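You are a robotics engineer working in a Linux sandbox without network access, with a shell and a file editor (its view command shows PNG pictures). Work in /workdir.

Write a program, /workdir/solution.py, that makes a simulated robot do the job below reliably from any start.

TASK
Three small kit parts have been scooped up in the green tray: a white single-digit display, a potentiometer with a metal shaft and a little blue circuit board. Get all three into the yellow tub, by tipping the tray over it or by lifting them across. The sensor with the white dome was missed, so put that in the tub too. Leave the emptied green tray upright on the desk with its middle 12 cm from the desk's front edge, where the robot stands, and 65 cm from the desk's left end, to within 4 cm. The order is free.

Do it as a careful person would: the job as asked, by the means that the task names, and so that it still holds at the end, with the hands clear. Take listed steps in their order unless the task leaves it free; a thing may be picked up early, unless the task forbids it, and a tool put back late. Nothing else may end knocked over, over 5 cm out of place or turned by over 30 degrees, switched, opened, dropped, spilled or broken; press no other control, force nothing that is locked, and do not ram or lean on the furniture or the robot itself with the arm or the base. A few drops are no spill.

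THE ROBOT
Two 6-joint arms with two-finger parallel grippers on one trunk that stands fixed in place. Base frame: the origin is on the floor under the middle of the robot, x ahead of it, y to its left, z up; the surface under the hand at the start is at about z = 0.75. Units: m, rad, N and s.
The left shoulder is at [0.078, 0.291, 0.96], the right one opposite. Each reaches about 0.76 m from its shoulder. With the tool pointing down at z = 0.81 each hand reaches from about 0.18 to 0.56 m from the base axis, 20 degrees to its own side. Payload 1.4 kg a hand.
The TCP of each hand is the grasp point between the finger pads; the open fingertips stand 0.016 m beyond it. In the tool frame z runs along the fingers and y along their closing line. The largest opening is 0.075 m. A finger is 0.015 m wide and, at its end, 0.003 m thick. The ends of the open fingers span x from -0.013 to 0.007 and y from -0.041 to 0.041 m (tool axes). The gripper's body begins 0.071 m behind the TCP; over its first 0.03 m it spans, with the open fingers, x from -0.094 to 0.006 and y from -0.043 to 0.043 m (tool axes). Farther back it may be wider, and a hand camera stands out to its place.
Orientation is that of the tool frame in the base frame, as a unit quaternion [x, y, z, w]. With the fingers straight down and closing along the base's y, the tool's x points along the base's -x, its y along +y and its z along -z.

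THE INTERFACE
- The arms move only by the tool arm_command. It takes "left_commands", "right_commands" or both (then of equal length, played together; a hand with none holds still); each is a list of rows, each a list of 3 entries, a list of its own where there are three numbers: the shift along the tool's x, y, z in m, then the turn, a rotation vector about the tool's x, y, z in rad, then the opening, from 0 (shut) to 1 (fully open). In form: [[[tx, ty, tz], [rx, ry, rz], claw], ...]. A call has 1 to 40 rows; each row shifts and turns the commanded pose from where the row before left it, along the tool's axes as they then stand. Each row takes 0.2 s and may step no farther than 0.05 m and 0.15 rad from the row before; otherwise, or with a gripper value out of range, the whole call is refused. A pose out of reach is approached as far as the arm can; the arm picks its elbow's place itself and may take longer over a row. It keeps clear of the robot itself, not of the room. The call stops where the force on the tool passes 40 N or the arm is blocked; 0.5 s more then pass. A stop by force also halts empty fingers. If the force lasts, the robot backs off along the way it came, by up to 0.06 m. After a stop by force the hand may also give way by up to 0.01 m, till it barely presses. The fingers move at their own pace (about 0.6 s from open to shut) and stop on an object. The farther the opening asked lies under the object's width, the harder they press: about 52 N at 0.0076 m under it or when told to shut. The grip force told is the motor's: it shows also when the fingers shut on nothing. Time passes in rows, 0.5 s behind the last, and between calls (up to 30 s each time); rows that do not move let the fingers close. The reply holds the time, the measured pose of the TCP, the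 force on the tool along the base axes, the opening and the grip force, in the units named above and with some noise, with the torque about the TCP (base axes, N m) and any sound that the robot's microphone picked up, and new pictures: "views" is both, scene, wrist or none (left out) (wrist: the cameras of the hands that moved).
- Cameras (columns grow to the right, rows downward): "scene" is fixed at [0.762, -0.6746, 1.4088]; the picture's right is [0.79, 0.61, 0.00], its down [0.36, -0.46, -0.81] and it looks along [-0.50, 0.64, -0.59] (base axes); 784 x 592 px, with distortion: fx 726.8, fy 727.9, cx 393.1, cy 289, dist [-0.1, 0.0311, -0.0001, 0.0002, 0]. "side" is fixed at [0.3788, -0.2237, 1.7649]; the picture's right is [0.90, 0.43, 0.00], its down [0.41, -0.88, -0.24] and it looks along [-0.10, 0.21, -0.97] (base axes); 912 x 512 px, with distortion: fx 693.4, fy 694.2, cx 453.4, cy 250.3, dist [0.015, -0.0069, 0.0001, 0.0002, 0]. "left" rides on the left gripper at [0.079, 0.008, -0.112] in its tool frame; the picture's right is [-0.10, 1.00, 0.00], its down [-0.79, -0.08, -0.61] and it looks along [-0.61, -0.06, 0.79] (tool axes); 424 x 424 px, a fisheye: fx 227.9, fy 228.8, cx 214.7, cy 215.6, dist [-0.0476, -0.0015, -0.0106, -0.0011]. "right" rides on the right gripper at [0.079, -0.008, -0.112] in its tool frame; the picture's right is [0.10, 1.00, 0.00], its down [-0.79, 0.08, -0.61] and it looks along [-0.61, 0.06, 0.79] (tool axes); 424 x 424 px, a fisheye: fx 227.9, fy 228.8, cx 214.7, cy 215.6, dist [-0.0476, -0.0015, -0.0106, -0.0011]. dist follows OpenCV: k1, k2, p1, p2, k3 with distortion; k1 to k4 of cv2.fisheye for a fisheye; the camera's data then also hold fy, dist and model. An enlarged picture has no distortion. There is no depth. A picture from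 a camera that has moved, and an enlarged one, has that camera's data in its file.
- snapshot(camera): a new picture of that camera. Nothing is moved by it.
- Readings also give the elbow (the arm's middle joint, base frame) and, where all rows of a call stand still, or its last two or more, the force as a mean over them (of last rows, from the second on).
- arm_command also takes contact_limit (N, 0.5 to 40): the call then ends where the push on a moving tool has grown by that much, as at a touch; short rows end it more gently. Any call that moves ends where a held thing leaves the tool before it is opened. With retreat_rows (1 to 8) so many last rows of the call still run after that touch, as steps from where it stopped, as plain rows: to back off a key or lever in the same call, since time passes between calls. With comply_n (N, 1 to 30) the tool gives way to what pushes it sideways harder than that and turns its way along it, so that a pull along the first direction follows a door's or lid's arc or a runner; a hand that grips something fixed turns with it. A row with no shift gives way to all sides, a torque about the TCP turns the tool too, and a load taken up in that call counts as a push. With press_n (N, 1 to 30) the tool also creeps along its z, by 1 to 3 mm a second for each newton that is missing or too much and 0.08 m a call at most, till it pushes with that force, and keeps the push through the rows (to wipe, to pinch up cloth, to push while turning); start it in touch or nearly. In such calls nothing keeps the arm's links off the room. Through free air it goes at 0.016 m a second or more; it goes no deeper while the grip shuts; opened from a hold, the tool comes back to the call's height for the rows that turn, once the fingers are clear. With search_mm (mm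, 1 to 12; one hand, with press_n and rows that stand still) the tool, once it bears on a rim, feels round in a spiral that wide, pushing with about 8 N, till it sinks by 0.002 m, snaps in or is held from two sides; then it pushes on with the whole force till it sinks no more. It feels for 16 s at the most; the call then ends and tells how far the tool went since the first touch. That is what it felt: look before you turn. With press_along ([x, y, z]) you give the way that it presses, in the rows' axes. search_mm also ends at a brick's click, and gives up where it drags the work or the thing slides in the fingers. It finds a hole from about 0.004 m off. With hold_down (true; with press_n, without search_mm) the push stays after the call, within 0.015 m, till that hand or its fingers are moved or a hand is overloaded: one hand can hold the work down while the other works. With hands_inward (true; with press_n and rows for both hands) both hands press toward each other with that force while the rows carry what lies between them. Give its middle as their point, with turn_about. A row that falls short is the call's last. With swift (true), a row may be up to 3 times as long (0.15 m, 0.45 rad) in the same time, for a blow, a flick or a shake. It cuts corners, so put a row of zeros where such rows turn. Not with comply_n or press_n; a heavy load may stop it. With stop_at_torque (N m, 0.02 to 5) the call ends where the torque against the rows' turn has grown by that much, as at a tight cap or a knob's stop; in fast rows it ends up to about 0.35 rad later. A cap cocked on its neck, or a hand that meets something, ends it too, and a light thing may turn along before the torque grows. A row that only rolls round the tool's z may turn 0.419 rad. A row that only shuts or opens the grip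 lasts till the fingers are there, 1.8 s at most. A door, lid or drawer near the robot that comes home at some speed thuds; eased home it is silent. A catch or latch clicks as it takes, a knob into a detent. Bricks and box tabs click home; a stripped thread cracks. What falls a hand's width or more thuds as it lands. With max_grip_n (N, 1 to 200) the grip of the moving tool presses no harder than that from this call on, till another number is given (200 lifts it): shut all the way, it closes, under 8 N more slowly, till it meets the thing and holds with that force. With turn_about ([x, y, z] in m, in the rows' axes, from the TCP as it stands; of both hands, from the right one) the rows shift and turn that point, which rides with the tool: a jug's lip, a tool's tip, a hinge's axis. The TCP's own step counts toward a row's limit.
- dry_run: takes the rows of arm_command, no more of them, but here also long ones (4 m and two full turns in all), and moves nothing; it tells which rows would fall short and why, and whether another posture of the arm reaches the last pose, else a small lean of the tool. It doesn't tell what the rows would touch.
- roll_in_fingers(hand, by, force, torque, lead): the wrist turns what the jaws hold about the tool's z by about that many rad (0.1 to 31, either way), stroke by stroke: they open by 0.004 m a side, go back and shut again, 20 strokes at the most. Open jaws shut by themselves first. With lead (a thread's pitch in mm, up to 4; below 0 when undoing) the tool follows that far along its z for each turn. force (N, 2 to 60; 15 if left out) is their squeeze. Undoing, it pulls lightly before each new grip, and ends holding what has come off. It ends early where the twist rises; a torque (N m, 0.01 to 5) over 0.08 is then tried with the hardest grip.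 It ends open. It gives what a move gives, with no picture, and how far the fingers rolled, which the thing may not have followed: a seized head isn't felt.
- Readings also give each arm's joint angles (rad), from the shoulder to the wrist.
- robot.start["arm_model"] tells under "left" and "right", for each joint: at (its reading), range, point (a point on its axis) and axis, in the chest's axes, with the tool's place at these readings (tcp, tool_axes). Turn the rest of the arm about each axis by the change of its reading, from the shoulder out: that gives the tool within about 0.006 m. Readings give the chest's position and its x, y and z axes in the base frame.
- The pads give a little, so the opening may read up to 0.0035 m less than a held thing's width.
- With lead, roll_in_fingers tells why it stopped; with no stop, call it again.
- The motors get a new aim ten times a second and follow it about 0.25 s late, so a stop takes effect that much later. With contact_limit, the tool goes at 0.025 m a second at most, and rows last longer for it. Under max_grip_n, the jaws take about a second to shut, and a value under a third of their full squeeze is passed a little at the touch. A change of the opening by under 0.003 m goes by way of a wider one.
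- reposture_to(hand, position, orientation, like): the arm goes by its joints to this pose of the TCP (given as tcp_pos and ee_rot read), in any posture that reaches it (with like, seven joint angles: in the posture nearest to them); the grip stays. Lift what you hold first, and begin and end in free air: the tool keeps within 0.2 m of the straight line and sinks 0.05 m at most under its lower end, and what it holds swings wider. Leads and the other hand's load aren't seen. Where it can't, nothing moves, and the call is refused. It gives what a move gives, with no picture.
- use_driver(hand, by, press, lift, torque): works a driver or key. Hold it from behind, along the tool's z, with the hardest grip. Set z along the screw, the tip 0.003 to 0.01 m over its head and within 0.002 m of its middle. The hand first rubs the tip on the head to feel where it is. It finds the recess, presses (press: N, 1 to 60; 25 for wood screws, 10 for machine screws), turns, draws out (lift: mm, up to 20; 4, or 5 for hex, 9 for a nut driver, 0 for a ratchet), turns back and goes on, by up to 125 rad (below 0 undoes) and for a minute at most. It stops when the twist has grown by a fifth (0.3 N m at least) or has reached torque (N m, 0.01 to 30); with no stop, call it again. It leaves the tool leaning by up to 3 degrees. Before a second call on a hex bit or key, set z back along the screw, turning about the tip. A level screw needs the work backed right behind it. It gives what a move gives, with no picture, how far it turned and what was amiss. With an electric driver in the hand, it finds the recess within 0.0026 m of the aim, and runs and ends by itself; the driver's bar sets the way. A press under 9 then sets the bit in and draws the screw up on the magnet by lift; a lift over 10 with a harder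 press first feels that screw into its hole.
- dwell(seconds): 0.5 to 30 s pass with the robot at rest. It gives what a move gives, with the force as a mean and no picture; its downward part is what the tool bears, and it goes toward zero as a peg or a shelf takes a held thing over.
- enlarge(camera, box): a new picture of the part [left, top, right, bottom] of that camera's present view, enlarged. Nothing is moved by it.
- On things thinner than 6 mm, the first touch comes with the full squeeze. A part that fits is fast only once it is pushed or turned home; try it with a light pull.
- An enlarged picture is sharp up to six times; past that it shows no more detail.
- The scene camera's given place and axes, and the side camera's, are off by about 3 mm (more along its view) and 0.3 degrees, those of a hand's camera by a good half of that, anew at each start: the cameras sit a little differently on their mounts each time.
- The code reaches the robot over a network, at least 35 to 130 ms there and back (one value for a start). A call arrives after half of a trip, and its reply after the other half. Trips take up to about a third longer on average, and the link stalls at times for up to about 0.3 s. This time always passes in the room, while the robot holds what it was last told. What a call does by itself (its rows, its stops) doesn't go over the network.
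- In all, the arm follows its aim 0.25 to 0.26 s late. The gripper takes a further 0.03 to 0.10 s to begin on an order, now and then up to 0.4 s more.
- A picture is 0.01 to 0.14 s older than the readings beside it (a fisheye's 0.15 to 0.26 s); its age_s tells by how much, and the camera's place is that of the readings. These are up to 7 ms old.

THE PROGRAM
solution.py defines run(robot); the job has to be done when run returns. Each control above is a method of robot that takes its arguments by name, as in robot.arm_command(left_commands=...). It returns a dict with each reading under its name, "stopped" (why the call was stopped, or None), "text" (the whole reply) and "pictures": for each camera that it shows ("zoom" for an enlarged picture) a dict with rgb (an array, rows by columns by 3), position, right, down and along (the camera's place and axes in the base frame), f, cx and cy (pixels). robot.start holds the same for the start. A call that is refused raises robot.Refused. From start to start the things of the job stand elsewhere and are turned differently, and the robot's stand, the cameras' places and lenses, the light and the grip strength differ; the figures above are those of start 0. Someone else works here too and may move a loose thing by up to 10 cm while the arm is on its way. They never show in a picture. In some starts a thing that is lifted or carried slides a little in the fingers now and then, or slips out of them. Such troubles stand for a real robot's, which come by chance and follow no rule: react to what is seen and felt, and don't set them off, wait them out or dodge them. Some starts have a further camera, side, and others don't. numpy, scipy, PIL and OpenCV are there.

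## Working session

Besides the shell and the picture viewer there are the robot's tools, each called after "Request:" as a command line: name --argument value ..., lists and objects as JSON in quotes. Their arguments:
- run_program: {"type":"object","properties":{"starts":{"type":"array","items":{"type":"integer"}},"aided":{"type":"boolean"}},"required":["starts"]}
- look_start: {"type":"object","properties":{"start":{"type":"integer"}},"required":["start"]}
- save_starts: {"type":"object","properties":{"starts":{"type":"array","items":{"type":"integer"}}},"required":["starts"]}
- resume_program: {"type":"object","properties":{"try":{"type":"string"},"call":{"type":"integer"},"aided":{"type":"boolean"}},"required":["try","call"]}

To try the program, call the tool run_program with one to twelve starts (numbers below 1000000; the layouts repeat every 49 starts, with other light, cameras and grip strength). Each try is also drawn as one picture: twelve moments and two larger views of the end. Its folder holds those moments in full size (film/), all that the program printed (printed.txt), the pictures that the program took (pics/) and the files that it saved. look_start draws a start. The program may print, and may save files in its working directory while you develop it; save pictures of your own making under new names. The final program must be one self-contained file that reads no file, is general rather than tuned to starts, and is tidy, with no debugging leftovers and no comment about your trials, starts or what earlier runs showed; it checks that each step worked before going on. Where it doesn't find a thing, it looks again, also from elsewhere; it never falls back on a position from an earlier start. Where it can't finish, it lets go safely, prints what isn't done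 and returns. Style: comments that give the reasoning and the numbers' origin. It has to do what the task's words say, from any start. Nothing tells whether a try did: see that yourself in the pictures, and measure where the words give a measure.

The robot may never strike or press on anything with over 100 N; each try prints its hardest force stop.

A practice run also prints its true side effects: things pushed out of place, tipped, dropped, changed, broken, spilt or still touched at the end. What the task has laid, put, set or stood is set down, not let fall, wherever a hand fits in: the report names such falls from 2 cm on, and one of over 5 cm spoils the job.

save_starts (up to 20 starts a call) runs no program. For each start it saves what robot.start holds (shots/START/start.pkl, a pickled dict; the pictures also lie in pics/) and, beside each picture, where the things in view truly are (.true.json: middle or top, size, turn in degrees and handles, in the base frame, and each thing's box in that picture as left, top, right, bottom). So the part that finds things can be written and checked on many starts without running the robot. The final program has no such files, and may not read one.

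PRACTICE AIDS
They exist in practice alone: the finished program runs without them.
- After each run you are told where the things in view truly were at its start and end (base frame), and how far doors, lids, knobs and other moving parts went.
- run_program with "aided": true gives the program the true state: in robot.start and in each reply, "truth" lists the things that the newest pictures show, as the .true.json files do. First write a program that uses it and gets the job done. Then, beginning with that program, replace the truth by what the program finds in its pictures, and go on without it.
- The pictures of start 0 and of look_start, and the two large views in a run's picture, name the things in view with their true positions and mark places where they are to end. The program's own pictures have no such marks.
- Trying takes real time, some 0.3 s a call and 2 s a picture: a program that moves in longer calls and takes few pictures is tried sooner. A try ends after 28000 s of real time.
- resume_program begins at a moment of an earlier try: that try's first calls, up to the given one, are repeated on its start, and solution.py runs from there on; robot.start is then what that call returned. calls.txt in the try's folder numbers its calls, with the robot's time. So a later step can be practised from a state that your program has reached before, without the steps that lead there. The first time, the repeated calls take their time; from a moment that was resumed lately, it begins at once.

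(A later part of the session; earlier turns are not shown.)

```bash
cd /workdir; cat src/d_plan.py
```

```text
from b_arm import *
from c_desk import *
from c_sensor import *


# ---------------------------------------------------------------- keeping clear

PAD = np.array([-0.002, 0.0, 0.009])


def hand_shape(side):
    """Points on a shut hand in tool axes, each with the share of the half opening by which
    it moves along y and the room that it should have."""
    points = []
    for z in np.r_[0.0145:-0.026:-0.004, -0.030:-0.061:-0.0075]:
        edge, thickness = np.interp(z, STATIONS, SLANTED_EDGE), np.interp(z, STATIONS, THICKNESS)
        for x in np.linspace(edge, 0.006, int((0.006 - edge) / 0.009) + 2):
            points += [(x, finger * y, z, finger) for finger in (1, -1) for y in (0, thickness)]
    # Nothing else may stand between the fingers either.
    points += [(x, 0, 0.0145, share) for x in (-0.005, 0.005) for share in np.linspace(-0.75, 0.75, 7)]
    x, y, z = grid(np.linspace(-0.094, 0.006, 8), np.linspace(-0.043, 0.043, 6), [-0.065, -0.1])
    points += list(zip(x, y, z, 0 * x))
    # The camera is a cube of 20 mm on a rod, 8 mm to the hand's own side.
    points += [(x, 0, -0.117, 0) for x in np.arange(0.02, 0.08, 0.01)]
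    cube = np.stack(grid(*[[-0.01, 0.0, 0.01]] * 3), -1) @ rot([0, np.radians(37.6), 0])
    points += [(*point, 0) for point in cube + [0.085, 0.008 * side, -0.121]]
    points = np.array(points)
    # A wrong angle counts for more the farther a point is from the fingertips.
    room = np.interp(np.linalg.norm(points[:, :3] - PAD, axis=1), [0.0, 0.06], [0.004, 0.007])
    return points[:, :3], points[:, 3], room


HANDS = {'left': hand_shape(1), 'right': hand_shape(-1)}


def tips_below(axes, opening):
    """How far the lowest corner of the fingertips lies under the TCP."""
    up = axes[..., 2, :]
    return (0.006 * abs(up[..., 0]) + (opening / 2 + 0.003) * abs(up[..., 1])
            - 0.0145 * up[..., 2])


def crowding(arm, obstacles, places, axes, openings, load=None):
    """For each pose, how much room (m) the hand and its load lack."""
    shape, shares, room = HANDS[arm.side]
    shape = np.tile(shape, (len(places), 1, 1))
    shape[..., 1] += np.multiply.outer(np.broadcast_to(openings, len(places)) / 2, shares)
    if load is not None:
        shape = np.concatenate([shape, np.tile(load, (len(places), 1, 1))], 1)
        room = np.r_[room, np.full(len(load), 0.006)]
    points, as_read = (at[:, None] + shape @ np.swapaxes(turned, 1, 2) for at, turned in (
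        (places, axes), arm.chain.forward(arm.solve(places, axes))))
    # Going by its own readings, the robot will not bring a hand within 10 to 14 mm of itself.
    gap = np.minimum(robot_distance(as_read) - 0.008, points[..., 2] - DESK + 0.002)
    low = points[..., 2] < DESK + TUB.height + 0.015
    for obstacle in obstacles:
        gap[low] = np.minimum(gap[low], obstacle.distance(points[low]))
    lack = np.maximum(room - gap, 0)
    # The sum tells a wall that cuts through the hand from one that only grazes it.
    return lack.max(1) + 0.03 * lack.sum(1)


def cheapest(costs, usable, extra):
    """The usable candidate with the least sum of its cost and a dearer `extra` cost,
    as (index, sum). Candidates that cannot win any more are not worked out."""
    order = np.flatnonzero(usable)[np.argsort(costs[usable])]
    best, least = None, np.inf
    for first in range(0, min(len(order), 6000), 150):
        batch = order[first:first + 150]
        if costs[batch[0]] >= least:
            break
        totals = costs[batch] + extra(batch)
        if totals.min() < least:
            best, least = batch[totals.argmin()], totals.min()
    return best, least


def travel(arm, obstacles, place, axes, load=None, speed=0.18, lifts=(0, 0.03, 0.06, 0.1, 0.16)):
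    """Go to a pose by the lowest way that has room."""
    start = arm.poses(arm.joints)
    best, least = None, np.inf
    for lift in lifts:
        height = min(start[0][2], place[2]) + lift
        stops = [arm.joints]
        stops += [arm.solve(np.r_[at[:2], height], turned)
                  for at, turned in (start, (place, axes)) if at[2] < height]
        stops.append(arm.solve(place, axes))
        path = np.vstack([arm.way(first, last) for first, last in zip(stops, stops[1:])])
        lack = crowding(arm, obstacles, *arm.poses(path), max(arm.width, arm.opening), load)
        excess = lack.max() - max(lack[0], lack[-1])
        if excess < least:
            best, least = path, excess
        if excess < 0.0005:
            break
    if least > 0.012:
        raise Trouble(f'the {arm.side} hand has no clear way')
    arm.follow(best, speed)
    if np.linalg.norm(arm.pose[0] - arm.poses(best[-1])[0]) > 0.03:
        raise Trouble(f'the {arm.side} hand did not get where it was sent')


# ---------------------------------------------------------------- choosing poses

# Costs have no unit: 1 is a slight drawback, such as a millimetre of missing room.
Plan = namedtuple('Plan', 'cost place axes opening')
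NO_PLAN = Plan(np.inf, None, None, None)
HOVER = 0.04
# A load is lifted this far: 2 cm clear of the tub, the highest thing near.
CARRY = TUB.height + 0.02


def shunned(axes, shun):
    """The cost of trying again along closing lines that have failed."""
    return sum(3 * (abs(axes[..., 1] @ failed) > np.cos(np.radians(12))) for failed in shun)


def plan_look(arm, obstacles, point, distance):
    """A pose from which the camera looks steeply down on a point, past the fingers."""
    yaw, tilt, aside, ahead = grid(degrees(-90, 90, 10), degrees(-21, 72, 3),
                                   [0.04, 0.02, 0.0, -0.02], distance + np.array([0, 0.03, 0.07]))
    axes = tool_axes(arm.bearing(point) + yaw, tilt)
    target = np.stack([aside, 0 * aside, ahead], -1)
    places = point - dot(axes, target[:, None])
    sight = dot(axes, (target - arm.eye.position)[:, None])
    slant = np.arccos(-sight[:, 2] / np.linalg.norm(sight, axis=1))
    around = point + 0.04 * heading(degrees(0, 345, 15))
    hidden = 1 - past_beam((point - sight)[:, None], around).mean(1)
    costs = (10 * abs(slant - 0.2) + 8 * abs(yaw) + abs(tilt) + 50 * (0.04 - aside)
             + 20 * (ahead - distance) + 50 * hidden)
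    usable = arm.reaches(places, axes) & (places[:, 2] > DESK + 0.075)
    best, cost = cheapest(costs, usable, lambda k: 1000 * crowding(
        arm, obstacles, places[k] - 0.015 * UP, axes[k], arm.FULL_OPENING))
    return NO_PLAN if best is None else Plan(cost, places[best], axes[best], arm.FULL_OPENING)


def plan_lookout(arm, front, points):
    """A high pose over the desk's front edge from which the camera sees two points."""
    bearing, span, height, turn, tilt = grid(degrees(-30, 80, 10), np.linspace(0.2, 0.55, 8),
                                             np.linspace(1.05, 1.2, 4), degrees(-45, 45, 15),
                                             degrees(-20, 20, 10))
    axes = tool_axes(front.inward + turn, tilt)
    places = arm.chain.base * [1, 1, 0] + span[:, None] * heading(bearing) + height[:, None] * UP
    sights = (points - places[:, None]) @ axes - arm.eye.position
    ahead, aside, down = np.moveaxis(sights * [-1, 1, 1], -1, 0)
    behind_fingers = (ahead > 0.45 * down) & (abs(aside) < 0.4 * down)
    near_border = np.maximum(np.arccos(unit(sights) @ arm.eye.axes[2]) - 0.8, 0)
    # High up and as far from one point as from the other, a wrong place matters least.
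    costs = (10 * abs(np.diff(np.log(dot(sights, sights)))[:, 0]) - 10 * height + abs(tilt) + abs(turn)
             + 10 * abs((places - front.point) @ heading(front.inward) - 0.15)
             + (5 * behind_fingers + 30 * near_border).sum(1))
    best = np.where(arm.spare(places, axes) > 0.2, costs, np.inf).argmin()
    # Shut, the fingers hide the least.
    return Plan(costs[best], places[best], axes[best], 0.004)


def best_plan(arm, obstacles, propose, axes, steps, load=None):
    """The cheapest plan that `propose` makes of a row of numbers. Each third of the grid
    with these `axes` gives its best row, which is then improved by about the given steps."""
    def lack(plans, k=slice(None)):
        return 1000 * crowding(arm, obstacles, plans.place[k], plans.axes[k], plans.opening[k], load)

    def score(rows):
        plans = propose(*rows.T)
        return -plans.cost - lack(plans)

    starts = []
    for rows in np.array_split(np.stack(grid(*axes), -1), 3):
        plans = propose(*rows.T)
        index, cost = cheapest(plans.cost, np.isfinite(plans.cost), partial(lack, plans))
        if index is not None:
            starts.append((cost, rows[index]))
    best = NO_PLAN
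    for cost, row in sorted(starts, key=lambda start: start[0]):
        # Climbing seldom takes more than two thirds off a cost.
        if cost < 3 * best.cost - 3:
            row, value = climb(score, row, np.diag(steps), rounds=8, count=200)
            if -value < best.cost:
                best = Plan(-value, *(field[0] for field in propose(*row[:, None])[1:]))
    return best


def plan_grasp(arm, obstacles, thing, shun=(), like=None):
    """A pinch across a small thing: if possible not along a closing line in `shun`, and
    with the tool's axes much `like` the given ones."""
    middle = thing.core
    narrowest = np.ptp(thing.cloud @ heading(degrees(0, 178, 2)).T, axis=0).min()

    def propose(yaw, tilt, roll, ahead, play, clear):
        # The play on either side and the tips' height cover the errors of sight and of aim.
        play, clear = np.clip(play, 0.004, 0.007), np.clip(clear, 0.0, 0.002)
        axes = tool_axes(arm.bearing(middle) + yaw, tilt, roll)
        closing = axes[..., 1]
        low, high = (edge((thing.cloud - middle) @ closing.T, 0) for edge in (np.min, np.max))
        openings = np.minimum(high - low + 2 * play, arm.FULL_OPENING)
        forward = unit(np.cross(closing, UP))
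        upward = np.cross(forward, closing)
        places = middle + closing * (low + high)[:, None] / 2 + forward * ahead[:, None] - axes @ PAD
        sunk = thing.floor + clear + tips_below(axes, openings) - places[:, 2]
        places += upward * (sunk / upward[:, 2])[:, None]
        slope = np.degrees(abs(np.arcsin(closing[:, 2])))
        askew = np.degrees(abs(wrap(np.arctan2(closing[:, 1], closing[:, 0]) - thing.yaw, np.pi / 2)))
        # Pads that do not reach some way past the thing's middle squeeze it away; under their
        # straight edge it is drawn nearer instead, so that edge needs 3 mm less. Only a level
        # closing line meets the flat sides and so may sit beside the middle.
        shares = np.linspace(-1, 1, 5)[:, None] * np.maximum(1 - slope / 15, 0)
        x, _, z = np.einsum('kni,nij->jkn', middle + shares[..., None] * thing.slack - places, axes)
        cover = np.min([STATIONS[-1] - z, 0.009 - x,
                        0.75 * (x - np.interp(z, STATIONS, SLANTED_EDGE))], 0).max(0)
        # Pads hold best on flat sides and with a level closing line; the less they reach past
        # a thing, the less they can meet; at 15 degrees of lean their wedge stands upright.
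        costs = (250 * (high - low - narrowest) + 0.12 * askew + 0.2 * slope
                 + 1e6 * np.maximum(0.0055 - cover, 0) ** 2 + 1000 * (0.009 - play - clear)
                 + 150 * abs(ahead + 0.008) + 3 * abs(tilt - np.radians(15)) + 0.7 * abs(yaw)
                 + shunned(axes, shun))
        if like is not None:
            costs += 15 * np.linalg.norm(axes - like, axis=(1, 2))
        # The farthest things can only be had with the elbow at its limit.
        spare = arm.spare(places, axes)
        costs += np.where(spare > 0.025, 8 * np.maximum(0.25 - spare, 0), np.inf)
        return Plan(costs, places, axes, openings)

    return best_plan(arm, obstacles, propose,
                     (degrees(-105, 105, 7.5), degrees(0, 63, 3), degrees(-40, 40, 10),
                      [-0.007, -0.002, 0.003], [0.006], [0.002]), [0.06, 0.04, 0.06, 0.002, 0.001, 0.001])


def plan_release(arm, obstacles, tub, load, opening, taken=(), shun=()):
    """A pose that holds the load (points in tool axes) just over the tub's floor, away
    from the spots that are `taken` and, if possible, from the closing lines in `shun`."""
    # Where things lie already, the load stays a little higher, so as not to press on them.
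    least_gap = 0.012 if taken else 0.007

    def propose(yaw, tilt, lean, along, across, gap):
        gap, facing = np.clip(gap, least_gap, 0.03), arm.bearing(tub.middle) + yaw
        axes = rot(lean[:, None] * heading(facing)) @ tool_axes(facing, tilt)
        spots = tub.middle + heading(facing) * along[:, None] + heading(facing + np.pi / 2) * across[:, None]
        places = spots - axes @ load.mean(0)
        below = np.maximum(-(axes[:, 2] @ load.T).min(1), tips_below(axes, opening))
        places[:, 2] = DESK + WALL + gap + below
        # From 2 cm on, a thing is dropped rather than set down.
        costs = (3 * abs(tilt - np.radians(15)) + 0.7 * abs(yaw) + 5 * abs(lean) + 200 * (gap - least_gap)
                 + 800 * np.maximum(gap - 0.016, 0) + shunned(axes, shun))
        for spot in taken or [tub.middle]:
            costs += 100 * np.maximum(0.025 - np.linalg.norm(spots - spot, axis=1), 0)
        usable = arm.reaches(places, axes) & arm.reaches(places + CARRY * UP, axes)
        # The fingers are made wider than they are, to keep them well off the walls.
        return Plan(np.where(usable, costs, np.inf), places, axes, np.full(len(yaw), opening + 0.004))

    plan = best_plan(arm, [*obstacles, Hollow(tub)], propose,
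                     (degrees(-105, 105, 10), degrees(-10, 50, 10), degrees(-15, 15, 15),
                      [-0.016, -0.008, 0.0, 0.01], [-0.008, 0.0, 0.008], [0.014]),
                     [0.1, 0.08, 0.08, 0.004, 0.004, 0.003], load)
    return plan._replace(opening=opening)


def plan_shift(arm, obstacles, contents, tray, goal):
    """Where to pinch a wall of the tray and where to set it down, as two plans."""
    opening = 0.020
    wall, slide, flip, tilt, turn, goal_x, goal_y = grid(
        np.arange(4), [-0.025, 0.0, 0.025], [0, np.pi], degrees(0, 54, 3), degrees(-30, 30, 15),
        [-0.012, 0.0, 0.012], [-0.012, 0.0, 0.012])
    normal = tray.yaw + wall * np.pi / 2
    yaw = normal + np.pi / 2 + flip
    grips = (heading(normal) * (tray.half[wall % 2] - WALL / 2)[:, None]
             + heading(normal + np.pi / 2) * slide[:, None])
    axes, end_axes = tool_axes(yaw, tilt), tool_axes(yaw + turn, tilt)
    places = tray.middle + grips - axes @ PAD
    # The tips go 15 mm down the 22 mm of the wall's inside.
    places[:, 2] = tray.middle[2] - 0.015 + tips_below(axes, opening)
    goals = np.stack([goal[0] + goal_x, goal[1] + goal_y, 0 * turn + tray.middle[2]], -1)
    ends = goals + dot(rot(turn[:, None] * UP), (places - tray.middle)[:, None])
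    costs = (3 * abs(tilt - np.radians(15)) + 4 * abs(turn) + 60 * abs(slide) + (wall % 2 == 0)
             + 300 * np.hypot(goal_x, goal_y) + 0.7 * abs(wrap(yaw - arm.bearing(tray.middle))))
    usable = np.all([arm.reaches(at + lift * UP, turned) for lift in (0, HOVER)
                     for at, turned in ((places, axes), (ends, end_axes))], 0)
    rim = tray.rim()[0] - tray.middle

    def lack(k):
        outline = goals[k, None] + rim @ np.swapaxes(rot(turn[k, None] * UP), 1, 2) - 0.015 * UP
        gap = np.min([obstacle.distance(outline).min(1) for obstacle in obstacles], 0)
        return (1000 * crowding(arm, obstacles + contents, places[k], axes[k], opening)
                + 1000 * crowding(arm, obstacles, ends[k], end_axes[k], opening)
                + 300 * np.maximum(0.02 - gap, 0))

    best, cost = cheapest(costs, usable, lack)
    if best is None:
        return NO_PLAN, NO_PLAN
    return (Plan(cost, places[best], axes[best], opening),
            Plan(cost, ends[best], end_axes[best], opening))
```

```bash
cd /workdir; sed -n 1,300p src/f_job.py
```

```text
from d_plan import *


# ---------------------------------------------------------------- knowing the room

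class Bench:
    """The two arms, and what their pictures and the fixed cameras have shown."""

    def __init__(self, robot):
        self.robot = robot
        self.arms = [Arm(robot, 'left'), Arm(robot, 'right')]
        pictures = robot.start['pictures']
        # The camera that looks down most steeply comes first.
        self.cameras = sorted(set(pictures) - {'left', 'right'}, key=lambda name: pictures[name]['along'][2])
        self.fixed, self.bins, self.ground = {}, {}, Ground()
        self.unseen = False

    def clutter(self, around=None):
        cells = WORKSPACE.at(DESK)
        free = np.zeros(cells.shape[:2], bool)
        for known in self.bins.values():
            free |= known.outside(cells) < 0.008
        return self.ground.heaps(free, around)

    def obstacles(self, around=None):
        return [*self.clutter(around), *self.bins.values()]

    def park(self, arm):
        """Beside its own shoulder a hand is clear of the other arm and of the cameras."""
        bearing = arm.outward * np.radians(50)
        place = arm.chain.base * [1, 1, 0] + 0.25 * heading(bearing) + 0.96 * UP
        at, axes = arm.pose
        if arm.span(at) < 0.22 and at[2] > 0.85:
            # Folded so tightly, the hand would sweep its camera through the shoulder.
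            arm.glide(at + 0.08 * heading(arm.bearing(at)) + 0.04 * UP, axes, speed=0.12)
        if np.linalg.norm(at - place) > 0.03:
            travel(arm, self.obstacles(), place, tool_axes(bearing, np.radians(20)))

    def use(self, arm):
        """Give one arm the room, and learn its errors if they are not known yet."""
        for other in self.arms:
            if other is not arm:
                self.park(other)
        if not arm.sightings:
            self.park(arm)
            arm.fingers(arm.FULL_OPENING)
            arm.check_eye()
            for kind in sorted((TRAY, TUB), key=lambda kind: kind not in self.bins):
                self.inspect(arm, kind)
                self.ground.add(arm.look())
        return arm

    def look_from_above(self, arm, point, distance=0.09):
        plan = plan_look(arm, self.obstacles(), point, distance)
        if plan.place is None:
            raise Trouble(f'the {arm.side} hand cannot get over what it is to look at')
        if arm.opening:
            arm.opening = plan.opening
        travel(arm, self.obstacles(), plan.place, plan.axes)

    def enlarge(self, name, point, radius):
        return take_picture(self.robot, name, self.fixed[name].box_around(point, radius))

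    def sweep(self, arm):
        """Whole pictures from a hand that goes over its side of the desk and the middle."""
        for x, y in ((0.28, -0.15), (0.28, 0.15), (0.46, 0.3), (0.46, 0.0)):
            self.look_from_above(arm, np.array([x, arm.outward * y, DESK]), 0.2)
            yield arm.look()

    def vantages(self):
        """Whole pictures from ever more places, each with its camera's name and the means
        to enlarge it."""
        self.survey()
        for name, view in self.fixed.items():
            yield name, view, partial(self.enlarge, name)
        for arm in reversed(self.arms):
            for view in self.sweep(self.use(arm)):
                yield arm.side, view, arm.look

    def survey(self):
        """With the arms out of the way, find tray and tub from the fixed cameras."""
        for arm in self.arms:
            self.park(arm)
        self.fixed = {name: take_picture(self.robot, name) for name in self.cameras}
        for kind in (TRAY, TUB):
            best = 0.3
            for name, view in self.fixed.items():
                guess = find_bin(view, kind)
                if guess:
                    zoom = self.enlarge(name, guess.middle, kind.length / 2 + 0.04)
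                    turn, shift, share = fit_rim(zoom, guess, level=True)
                    if share > best:
                        best, self.bins[kind] = share, Bin(kind, guess.middle + shift, guess.yaw + turn[2])
                if best > 0.7:
                    break

    def search(self, arm, kind):
        """Find a bin that is not where it was, or that the fixed cameras did not show."""
        def views():
            yield arm.look()
            yield from (take_picture(self.robot, name) for name in self.cameras)
            yield from self.sweep(arm)

        found = next(filter(None, (find_bin(view, kind) for view in views())), None)
        if not found:
            raise Trouble(f'the {kind.name} is out of sight')
        self.bins[kind] = found

    def inspect(self, arm, kind):
        """Look closely at a bin. Gives the picture, in which the bin shows at its known place."""
        for attempt in range(4):
            if attempt or kind not in self.bins:
                self.search(arm, kind)
            self.look_from_above(arm, self.bins[kind].middle)
            view = arm.look(self.bins[kind].middle, kind.length / 2 + 0.04)
            guess = find_bin(view, kind)
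            if not guess:
                continue
            turned, shift, share = fit_rim(view, guess, level=False)
            # It takes most of the rim to tell a tilt of the hand from a shift of the bin.
            if share > (0.7 if arm.sightings else 0.5):
                self.calibrate(arm, view, kind, guess.middle + shift, rot(turned) @ guess.axes)
                return view
            if arm.sightings and (found := refined(view, guess, 0.3)):
                self.bins[kind] = found
                return view
        raise Trouble(f'the {kind.name} was not seen from close by')

    def calibrate(self, arm, view, kind, middle, axes):
        """Learn both the arm's error and a bin's place from how its rim seems to lie."""
        known, yaw = self.bins[kind], np.arctan2(axes[1, 0], axes[0, 0])
        twist = wrap(known.yaw - yaw, kind.period)
        # A difference within the arm's likely error is put down to the arm, a larger one
        # to the bin having been moved. Its height and its level rim hold either way.
        slack = 1.0 if arm.sightings else 3.0
        unmoved = (not known.rough and np.linalg.norm(middle - known.middle) < 0.014 * slack
                   and abs(twist) < np.radians(4) * slack)
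        true = Bin(kind, known.middle, yaw + twist) if unmoved else Bin(kind, middle, yaw)
        place, tool = arm.pose
        righting = true.axes @ axes.T
        doubt = np.array([0.008, 0.008, 0.02, 0.004, 0.004, 0.001])
        if not unmoved:
            doubt[2:5] = 1.0
        arm.learn(righting, true.middle + righting @ (place - middle) - place, doubt)
        change = arm.pose[1] @ tool.T
        long_side = change @ axes[:, 0]
        found = Bin(kind, arm.pose[0] + change @ (middle - place), np.arctan2(long_side[1], long_side[0]))
        view.move(found.axes @ axes.T, found.middle - middle, middle)
        self.bins[kind] = found

    def glance(self, arm, kind):
        """A bin as it shows from where the hand is, or None."""
        known = self.bins[kind]
        view = arm.look(known.middle, kind.length / 2 + 0.04)
        # Fingers and beam hide much of the rim, so a fifth has to do at the known place.
        return refined(view, known, 0.2) or refined(view, find_bin(view, kind), 0.4)

    def confirm(self, arm, kind, plan):
        """Check that a bin has not been moved while the hand came. Gives the plan, moved
        along by what small difference there is, or None if the bin needs a new look."""
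        known, found = self.bins[kind], self.glance(arm, kind)
        # If that new look has just been had, the rim cannot be seen from here at all.
        hidden, self.unseen = self.unseen, not found
        if not found:
            return plan if hidden else None
        self.bins[kind] = found
        twist = wrap(found.yaw - known.yaw, kind.period)
        if np.linalg.norm(found.middle - known.middle) + kind.length / 2 * abs(twist) > 0.012:
            return None
        turn = rot(twist * UP)
        return plan._replace(place=found.middle + turn @ (plan.place - known.middle), axes=turn @ plan.axes)

    def lookout(self, arm, front, expected):
        """Go between the tray and where the desk's end is expected. Gives the means to take
        pictures there, or None. Their camera is turned until the tray shows in its known
        place, so the hand's own tilt drops out."""
        tray = self.bins[TRAY]
        plan = plan_lookout(arm, front, np.array([tray.middle, front.at(0.08, expected)]))
        arm.opening = plan.opening
        travel(arm, self.obstacles(), plan.place, plan.axes)
        eye = arm.look()
        seen = find_bin(eye, TRAY)
        if not seen:
            return None
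        turn = np.cross(*unit(np.array([seen.middle, tray.middle]) - eye.position))

        def look(*around):
            view = arm.look(*around)
            view.move(rot(turn), np.zeros(3), view.position)
            return view

        return look if np.linalg.norm(turn) < np.radians(3) else None


# ---------------------------------------------------------------- the job

FROM_FRONT, FROM_LEFT, PARTS = 0.12, 0.65, 3
# Shut jaws that read less than this hold none of the small things.
EMPTY = 0.003
# What a hand has taken: its points in tool axes and the grasp that took it.
Load = namedtuple('Load', 'arm points grasp is_sensor')


def apart(places, others):
    return [place for place in places if all(np.linalg.norm(place - other) > 0.02 for other in others)]


class Job(Bench):
    def __init__(self, robot):
        super().__init__(robot)
        self.goal = self.sensor = self.parts = self.carrier = None
        self.load = self.let_go = self.last_touch = None
        self.parts_done, self.sensor_done, self.sensor_touched = 0, False, False
        self.filled, self.spots, self.shun = 0.0, [], []
        self.not_sensor, self.not_stray = [], []
        self.before = {}
        self.shaken, self.checked, self.tries = False, False, Counter()

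    def begin(self):
        self.survey()
        for view in self.fixed.values():
            self.ground.add(view)
            self.ground.add_box(view)
        self.before = self.fixed

    # The tray

    def find_goal(self):
        """Measure the tray's goal from the desk's edges; two pictures must agree on the end."""
        arm = self.use(self.arms[0])

        def front_in(views):
            # Chance lines, such as the side of a thing on the desk, are under 0.25 m long.
            edges = [find_front(view, self.bins[TRAY]) for view in views]
            return max((edge for edge in edges if edge.length > 0.3),
                       key=lambda edge: edge.length, default=None)

        front, goals = front_in(self.fixed.values()), []
        for expected in FROM_LEFT + np.array([0.05, -0.1, 0.2, -0.25, 0.0]):
            square_on = Edge(0.0, np.r_[self.bins[TRAY].middle[:2] - [0.2, 0], DESK], 0.0)
            look = self.lookout(arm, front or square_on, expected)
            view = look and look()
            front = front or (view and front_in([view]))
            end = view and front and find_end(view, front, 0.15, 1.2)
            if not end:
                self.inspect(arm, TRAY)
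                continue
            # Blur lets the bright floor eat a pixel or two into the desk, less so when enlarged.
            end = find_end(look(front.at(0.1, end), 0.13), front, end - 0.05, end + 0.06) or end
            goal = front.at(FROM_FRONT, end - FROM_LEFT)
            for other in goals:
                if np.linalg.norm(goal - other) < 0.025:
                    self.goal = (goal + other) / 2
                    return
            goals.append(goal)
        raise Trouble("the desk's edges were not seen")

    def tray_off(self):
        return np.linalg.norm((self.bins[TRAY].middle - self.goal)[:2])

    def hover(self, arm, plan, obstacles):
        arm.opening = plan.opening
        travel(arm, obstacles, plan.place + HOVER * UP, plan.axes)

    def approach(self, arm, plan, back):
        """Come in two stages, so that the hand is in line before it is among things. Tells
        how far short it stayed; over 7 mm, it has met something."""
        arm.glide(plan.place + back, plan.axes)
        arm.settle(plan.place + back, plan.axes, within=0.0015, tries=3)
        arm.glide(plan.place, plan.axes, speed=0.03)
        short = np.linalg.norm(arm.pose[0] - plan.place)
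        return short if short > 0.007 else arm.settle(plan.place, plan.axes, tries=2)

    def shift_tray(self):
        """Pinch a wall and carry the tray to its goal, just clear of the desk."""
        def plans(arm):
            return plan_shift(arm, [*self.clutter(), self.bins[TUB]], self.parts or [],
                              self.bins[TRAY], self.goal)

        arm = self.use(min(self.arms, key=lambda arm: plans(arm)[0].cost + 8 * arm.span(self.goal)))
        self.parts = parts_in_tray(self.inspect(arm, TRAY), self.bins[TRAY])
        pinch, end = plans(arm)
        if pinch.place is None:
            raise Trouble('the tray is out of reach')
        self.hover(arm, pinch, self.obstacles())
        pinch, tray = self.confirm(arm, TRAY, pinch), self.bins[TRAY]
        if not pinch:
            return
        if self.approach(arm, pinch, -0.02 * pinch.axes[:, 2]) > 0.007:
            raise Trouble("the fingers did not get over the tray's wall")
        if not 0.0004 < arm.fingers(0.0, max_grip_n=35) < 0.005:
            raise Trouble("the fingers do not hold the tray's wall")
        self.ground.bare |= tray.outside(WORKSPACE.at(DESK)) < 0
        rim = tray.rim()[0][::3]
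        load = (np.vstack([rim, rim - 0.016 * UP]) - pinch.place) @ pinch.axes
        arm.glide(pinch.place + 0.008 * UP, pinch.axes, speed=0.03)
        travel(arm, [self.clutter()[1], self.bins[TUB]], end.place + 0.008 * UP, end.axes, load, speed=0.07)
        arm.glide(end.place, end.axes, speed=0.03)
        arm.settle(end.place, end.axes, within=0.003, tries=2)
        turn = end.axes @ pinch.axes.T
```

```bash
cd /workdir; sed -n 300,600p src/f_job.py; cat dev/spy.py dev/sh.py
```

```text
        turn = end.axes @ pinch.axes.T
        self.bins[TRAY] = Bin(TRAY, end.place + turn @ (tray.middle - pinch.place),
                              tray.yaw + rotvec(turn)[2], rough=True)
        arm.fingers(pinch.opening)
        arm.glide(end.place + HOVER * UP, end.axes)
        self.parts = parts_in_tray(self.inspect(arm, TRAY), self.bins[TRAY])

    # Taking the small things

    def best_arm(self, thing):
        """The arm that can both take a thing there and set it down in the tub."""
        load = PAD + 0.012 * np.vstack([np.eye(3), -np.eye(3)])

        def cost(arm):
            return (plan_grasp(arm, self.obstacles(thing), thing).cost
                    + plan_release(arm, self.obstacles(), self.bins[TUB], load, 0.034).cost
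                    + 8 * arm.span(thing.middle))

        return min(self.arms, key=cost)

    def arm_for(self, place):
        """The best arm for a small thing whose shape is not known yet."""
        chart = Chart(place, 0.02, 0.002)
        disc = np.linalg.norm(chart.xy - place[:2], axis=-1) < 0.012
        return self.best_arm(Part(chart, disc, DESK + WALL, np.float32(disc)))

    def take_from_tray(self, is_sensor=False):
        self.carrier = self.carrier or self.arm_for(self.bins[TRAY].middle)
        arm = self.use(self.carrier)
        self.parts = parts_in_tray(self.inspect(arm, TRAY), self.bins[TRAY])
        if not self.parts:
            return
        obstacles = self.obstacles()
        options = []
        for part in self.parts:
            around = [Hollow(self.bins[TRAY]), *(other for other in self.parts if other is not part)]
            options.append((plan_grasp(arm, obstacles + around, part, self.shun), part))
        plan, part = min(options, key=lambda option: option[0].cost)
        if plan.place is None:
            self.carrier = None
            raise Trouble('the parts are out of reach')
        self.hover(arm, plan, obstacles)
        if checked := self.confirm(arm, TRAY, plan):
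            self.pick(arm, checked, (part.cloud - plan.place) @ plan.axes, is_sensor)

    def locate_sensor(self):
        """Enlarge the likeliest places of each whole picture until one may be the sensor.
        From afar it scores 0.5 to 0.8 and other things up to 0.5, so a hand must make sure."""
        for _, view, enlarge in self.vantages():
            best = None
            for place in apart(sensor_candidates(view, 6), self.not_sensor):
                zoom = enlarge(place, 0.04)
                sensor = fit_sensor(zoom, place, 0.012)
                if sensor.likeness > (best.likeness if best else 0.42):
                    best, sensor.middle = sensor, zoom.on_plane(zoom.project(sensor.middle), Sensor.STANDING)
                if sensor.likeness > 0.58:
                    break
            if best:
                return best
        self.not_sensor.clear()
        raise Trouble('the sensor was not found')

    def sight_sensor(self, arm):
        """Measure the sensor from the hand. Its height is known, which sets the arm's."""
        known = self.sensor
        view = arm.look(known.middle, 0.04)
        # From under 25 degrees above it, its distance and its turn show too poorly.
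        grazing = unit(view.position - known.middle)[2] < np.sin(np.radians(25))
        found = fit_sensor(view, known.middle, 0.022, known.yaw if grazing else None)
        if found.likeness < (0.35 if grazing else 0.47):
            self.sensor = None
            self.not_sensor.append(known.middle)
            raise Trouble('the sensor is not where it seemed to be')
        shift = np.r_[known.middle[:2], Sensor.STANDING] - found.middle
        slack = 0.004 if np.linalg.norm(shift) < 0.02 else 1.0
        place = arm.pose[0]
        arm.learn(np.eye(3), shift, np.array([1, 1, 1, slack, slack, 0.001]))
        found.middle = found.middle + arm.pose[0] - place
        self.sensor = found
        return found

    def take_in_sight(self, arm, sight, is_sensor):
        """Take a thing outside the tray. The arm's error changes with its posture, so
        `sight` measures the thing anew until the hand hovers where it is to grasp."""
        plan = NO_PLAN
        for _ in range(5):
            thing = sight()
            last, obstacles = plan, self.obstacles(thing)
            plan = plan_grasp(arm, obstacles, thing, self.shun, last.axes)
            if plan.place is None:
                raise Trouble('a thing lies out of reach')
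            if (last.place is not None and np.linalg.norm(plan.place - last.place) < 0.012
                    and np.linalg.norm(plan.axes - last.axes) < 0.16):
                break
            self.hover(arm, plan, obstacles)
        self.pick(arm, plan, (thing.cloud - plan.place) @ plan.axes, is_sensor)

    def take_sensor(self):
        self.sensor = self.sensor or self.locate_sensor()
        arm = self.use(self.best_arm(self.sensor))
        self.look_from_above(arm, self.sensor.middle)
        self.take_in_sight(arm, partial(self.sight_sensor, arm), True)

    def sight_stray(self, arm, place):
        """The small thing that lies at a place, on the wood or on the mat."""
        view, chart = arm.look(place, 0.06), Chart(place, 0.05, 0.001)
        region = np.linalg.norm(chart.xy - place[:2], axis=-1) < 0.05
        floor = DESK + 0.002 * (WORKSPACE.read(np.float32(self.ground.bare), place[None])[0] < 0.5)
        for known in self.bins.values():
            region &= known.silhouette(view, chart, floor + 0.006) == 0
        near = [part for part in find_parts(view, chart, floor, region)
                if 1.2e-4 < part.area < 12e-4 and np.linalg.norm(part.middle - place) < 0.025]
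        if not near:
            self.not_stray.append(place)
            raise Trouble('what looked like a dropped thing is none')
        return min(near, key=lambda part: np.linalg.norm(part.middle - place))

    def take_stray(self, is_sensor):
        """Look for a thing that was dropped, nearest first to where it was last held."""
        for name, view, _ in self.vantages():
            places = self.ground.newcomers(view, self.before.get(name), self.bins.values())
            places = [place for place in apart(places, self.not_stray)
                      if np.linalg.norm((place - self.last_touch)[:2]) < 0.45]
            if places:
                place = min(places, key=lambda place: np.linalg.norm(place - self.last_touch))
                break
        else:
            self.tries[self.fetch_sensor if is_sensor else self.fetch_part] += 3
            raise Trouble('the dropped thing is out of sight')
        arm = self.use(self.arm_for(place))
        self.look_from_above(arm, place)
        if is_sensor:
            upright = fit_sensor(arm.look(place, 0.04), place, 0.022)
            if upright.likeness > 0.52:
                self.sensor = upright
                return
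        self.take_in_sight(arm, partial(self.sight_stray, arm, place), is_sensor)

    def fetch_part(self):
        self.take_stray(False)

    def fetch_sensor(self):
        self.take_from_tray(True)
        if not self.parts:
            self.take_stray(True)
        self.parts = []

    def pick(self, arm, plan, points, is_sensor):
        """Pinch and lift a thing whose points are given in tool axes."""
        self.shun.append(plan.axes[:, 1])
        self.last_touch = plan.place
        self.sensor_touched |= is_sensor
        # A poor pinch can push the sensor out of reach; in the tray it costs only a try.
        if self.approach(arm, plan, -0.02 * plan.axes[:, 2]) > (0.004 if is_sensor else 0.007):
            raise Trouble('the fingers met something on their way in')
        if arm.fingers(0.0, max_grip_n=20) < EMPTY:
            raise Trouble('the fingers caught nothing')
        self.load = Load(arm, points[::len(points) // 80 + 1], plan, is_sensor)
        self.tries[self.deliver] = 0
        # Drawing back a little first takes the thing out from under any rim beside it.
        away = plan.place + 0.01 * (UP - plan.axes[:, 2])
        arm.glide(away, plan.axes)
        arm.glide(np.r_[away[:2], plan.place[2] + CARRY], plan.axes)
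        self.hold_on()
        self.shun.clear()

    # Into the tub

    def hold_on(self):
        if self.load.arm.width < EMPTY:
            raise Trouble('the thing has slipped out')

    def deliver(self):
        """Set the load down on the tub's floor, or on what lies there."""
        arm, points = self.load.arm, self.load.points
        for attempt in range(4):
            self.hold_on()
            if attempt:
                self.inspect(arm, TUB)
            plan = plan_release(arm, self.obstacles(), self.bins[TUB], points, arm.width + 0.009,
                                self.spots, self.shun)
            if plan.place is None:
                raise Trouble('the tub is out of reach')
            travel(arm, self.obstacles(), plan.place + CARRY * UP, plan.axes, points, speed=0.12)
            if plan := self.confirm(arm, TUB, plan):
                break
        else:
            raise Trouble('the tub does not stay in one place')
        self.hold_on()
        self.shun.append(plan.axes[:, 1])
        # Things in the tub are up to 25 mm high; what stops the load sooner is the rim.
        if self.approach(arm, plan, TUB.height * UP) > 0.025:
            raise Trouble("the load met the tub's rim")
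        self.hold_on()
        arm.fingers(plan.opening)
        self.spots.append(np.r_[(plan.place + plan.axes @ points.mean(0))[:2], self.bins[TUB].middle[2]])
        self.load, self.let_go, self.last_touch = None, self.load, arm.pose[0]
        self.shun.clear()
        arm.glide(plan.place + CARRY * UP, plan.axes)

    def count(self):
        """A thing is in the tub if it left the fingers between its walls, or else if more
        of its floor is covered than before; a thing covers 1 to 7 cm^2."""
        filled = filling(self.inspect(self.use(self.let_go.arm), TUB), self.bins[TUB])
        tub = self.bins[TUB]
        within = tub.outside(self.last_touch) < -0.008 and self.last_touch[2] < tub.middle[2] + 0.005
        if within or filled > self.filled + 1.5e-4:
            self.sensor_done |= self.let_go.is_sensor
            self.parts_done += not self.let_go.is_sensor
        self.filled, self.let_go = filled, None

    # Keeping order

    def recover(self):
        """After a trouble: keep what is still held, get the hands clear, and look afresh."""
        if self.load and self.load.arm.fingers(0.0) < EMPTY:
            self.load, self.let_go, self.last_touch = None, self.load, self.load.arm.pose[0]
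        for arm in self.arms:
            place, axes = arm.pose
            if not (self.load and self.load.arm is arm):
                arm.opening = max(arm.opening, arm.width + 0.008, 0.02)
                if place[2] < DESK + CARRY:
                    arm.fingers(arm.opening)
            if place[2] < DESK + CARRY:
                arm.glide(np.r_[place[:2], DESK + CARRY + 0.015], axes)
        if not self.load:
            self.survey()
        self.shaken = False

    def put_back(self):
        """A load that cannot be delivered is set down, if possible where it was taken."""
        arm, points, grasp, _ = self.load
        with suppress(Trouble):
            travel(arm, self.obstacles(), grasp.place + CARRY * UP, grasp.axes, points, speed=0.12)
        place, axes = arm.pose
        with suppress(Trouble):
            arm.glide(np.r_[place[:2], grasp.place[2] + 0.002], axes, speed=0.04)
        arm.fingers(arm.width + 0.009)
        self.load, self.shaken = None, True
        self.carrier = next(other for other in self.arms if other is not arm)

    def next_step(self):
        """The first step that is needed and has not used up its tries."""
        sensor_astray = not self.sensor_done and self.sensor_touched and not self.sensor
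        found_bins = len(self.bins) == 2
        steps = [(self.recover, self.shaken, 50),
                 (self.deliver, self.load, 3),
                 (self.put_back, self.load, 30),
                 (self.count, self.let_go, 16),
                 (self.begin, not self.before, 3),
                 (self.find_goal, self.goal is None, 3),
                 (self.shift_tray, found_bins and self.goal is not None and self.tray_off() > 0.02, 8),
                 (self.take_from_tray, found_bins and self.parts != [], 14),
                 (self.fetch_part, self.last_touch is not None and self.parts == []
                  and self.parts_done < PARTS, 6),
                 (self.fetch_sensor, sensor_astray, 6),
                 (self.take_sensor, found_bins and not self.sensor_done, 6),
                 (self.survey, not self.checked, 4)]
        return next((step for step, needed, limit in steps if needed and self.tries[step] < limit), None)

    def work(self):
        while step := self.next_step():
            self.tries[step] += 1
            self.checked = step == self.survey
            try:
                step()
            except (Trouble, self.robot.Refused) as trouble:
                print(f'Trouble in {step.__name__}: {trouble}')
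                self.shaken = True

    def undone(self):
        placed = self.goal is not None and self.tray_off() < 0.035
        return [text for text, done in (
            (f'only {self.parts_done} of the {PARTS} parts were seen to reach the tub', self.parts_done >= PARTS),
            ('the tray is not known to be empty', self.parts == []),
            ('the sensor was not seen to reach the tub', self.sensor_done),
            ('the tray is not at its place', placed)) if not done]


def run(robot):
    job = Job(robot)
    job.work()
    undone = job.undone()
    print('Not done: ' + '; '.join(undone) if undone else 'Done.')
"""Development harness: records truth, pictures and moves; not part of the final program."""
import sys; sys.path.insert(0,'/workdir/src'); sys.path.insert(0,'/workdir/dev')
import pickle,time,traceback,warnings,numpy as np,cv2
warnings.simplefilter('ignore'); np.set_printoptions(suppress=True,linewidth=200,precision=4)
OUT=open('notes.txt','w'); LOG=[]; CALLS=[]
KEY=('parts tray','spent cell tub','motion sensor','single-digit display','potentiometer','motor driver board')
class Spy:
    def __init__(s,robot,side=True):
        s.robot=robot; s.start=dict(robot.start); s.T={}; s.t=0; s.n=0; s.Refused=robot.Refused; s.upd(robot.start)
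        if not side: s.start['pictures']={k:v for k,v in s.start['pictures'].items() if k!='side'}
    def upd(s,r):
        s.t=r.get('time',s.t)
        for t in r.get('truth',[]):
            n=t['name']; c=np.array(t.get('centre',t.get('top')))
            if n in KEY and n in s.T and np.linalg.norm((c-s.T[n]['c'])[:2])>.003: s.note('   MOVED',n,s.T[n]['c'],'->',c,t.get('yaw'),t.get('tilt'))
            s.T[n]=dict(t,c=c)
    def note(s,*a): print('%5.1f #%d'%(s.t,s.n),*a,file=OUT,flush=True)
    def __getattr__(s,name):
        f=getattr(s.robot,name)
        def call(**kw):
            r=f(**kw); s.n+=1; s.upd(r); CALLS.append((s.n,name,kw,{k:v for k,v in r.items() if k not in('pictures','truth')}))
            if name=='arm_command':
                ex=[l for l in r['text'].split('\n') if not l.startswith(('left_','right_','chest','time','left joints','right joints'))]
                ex+=[l for l in r['text'].split('\n') if 'out of reach' in l and l not in ex]
                ex=[l for l in ex if 'stops so far' not in l]
                if ex or r['stopped']: s.note('   TEXT',r['stopped'],ex)
                for side in('left','right'):
                    if side+'_commands' in kw and np.linalg.norm(r[side+'_contact_force'])>18: s.note('   FORCE',r[side+'_contact_force'],r[side+'_tcp_pos'])
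            return r
        return call
def keep(spy,tag,v,**kw):
    d={k:np.copy(x) if isinstance(x,np.ndarray) else x for k,x in v.__dict__.items() if k not in('rgb','colours','hand')}
    LOG.append(dict(tag=tag,n=spy.n,png=cv2.imencode('.png',v.rgb)[1],view=d,hand=cv2.imencode('.png',np.uint8(v.hand>.1))[1],T={k:spy.T[k] for k in KEY+('desk',) if k in spy.T},**kw))
def dump(): pickle.dump(LOG,open('log.pkl','wb')); pickle.dump(CALLS,open('calls.pkl','wb'))
def trace(spy,obj,name,before=None,after=None):
    f=getattr(obj,name)
    def g(*a,**k):
        if before: before(*a,**k)
        r=f(*a,**k)
        if after: after(r,*a,**k)
        return r
    setattr(obj,name,g)
# python sh.py pattern cols size tag1 tag2 ... : montage of logged pictures
from data import *
pat,cols,size=sys.argv[1],int(sys.argv[2]),int(sys.argv[3]); ims=[];lab=[]
for p in pat.split(','):
  for e in logs(p):
    if any(e['tag']==t or (t.endswith('*') and e['tag'].startswith(t[:-1])) for t in sys.argv[4:]):
        i=e['v'].rgb[...,::-1]; k=size/max(i.shape[:2]); i=cv2.resize(i,None,fx=k,fy=k,interpolation=cv2.INTER_AREA)
        if not e['tag'].startswith(('parked','zoom s')) and e['v'].position[2]<1.35: i=i[::-1,::-1]
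        ims.append(np.ascontiguousarray(i)); lab.append(e['run'][9:]+' #%d '%e['n']+e['tag'])
mont(ims,'/tmp/a.png',cols,1.0,lab)
```

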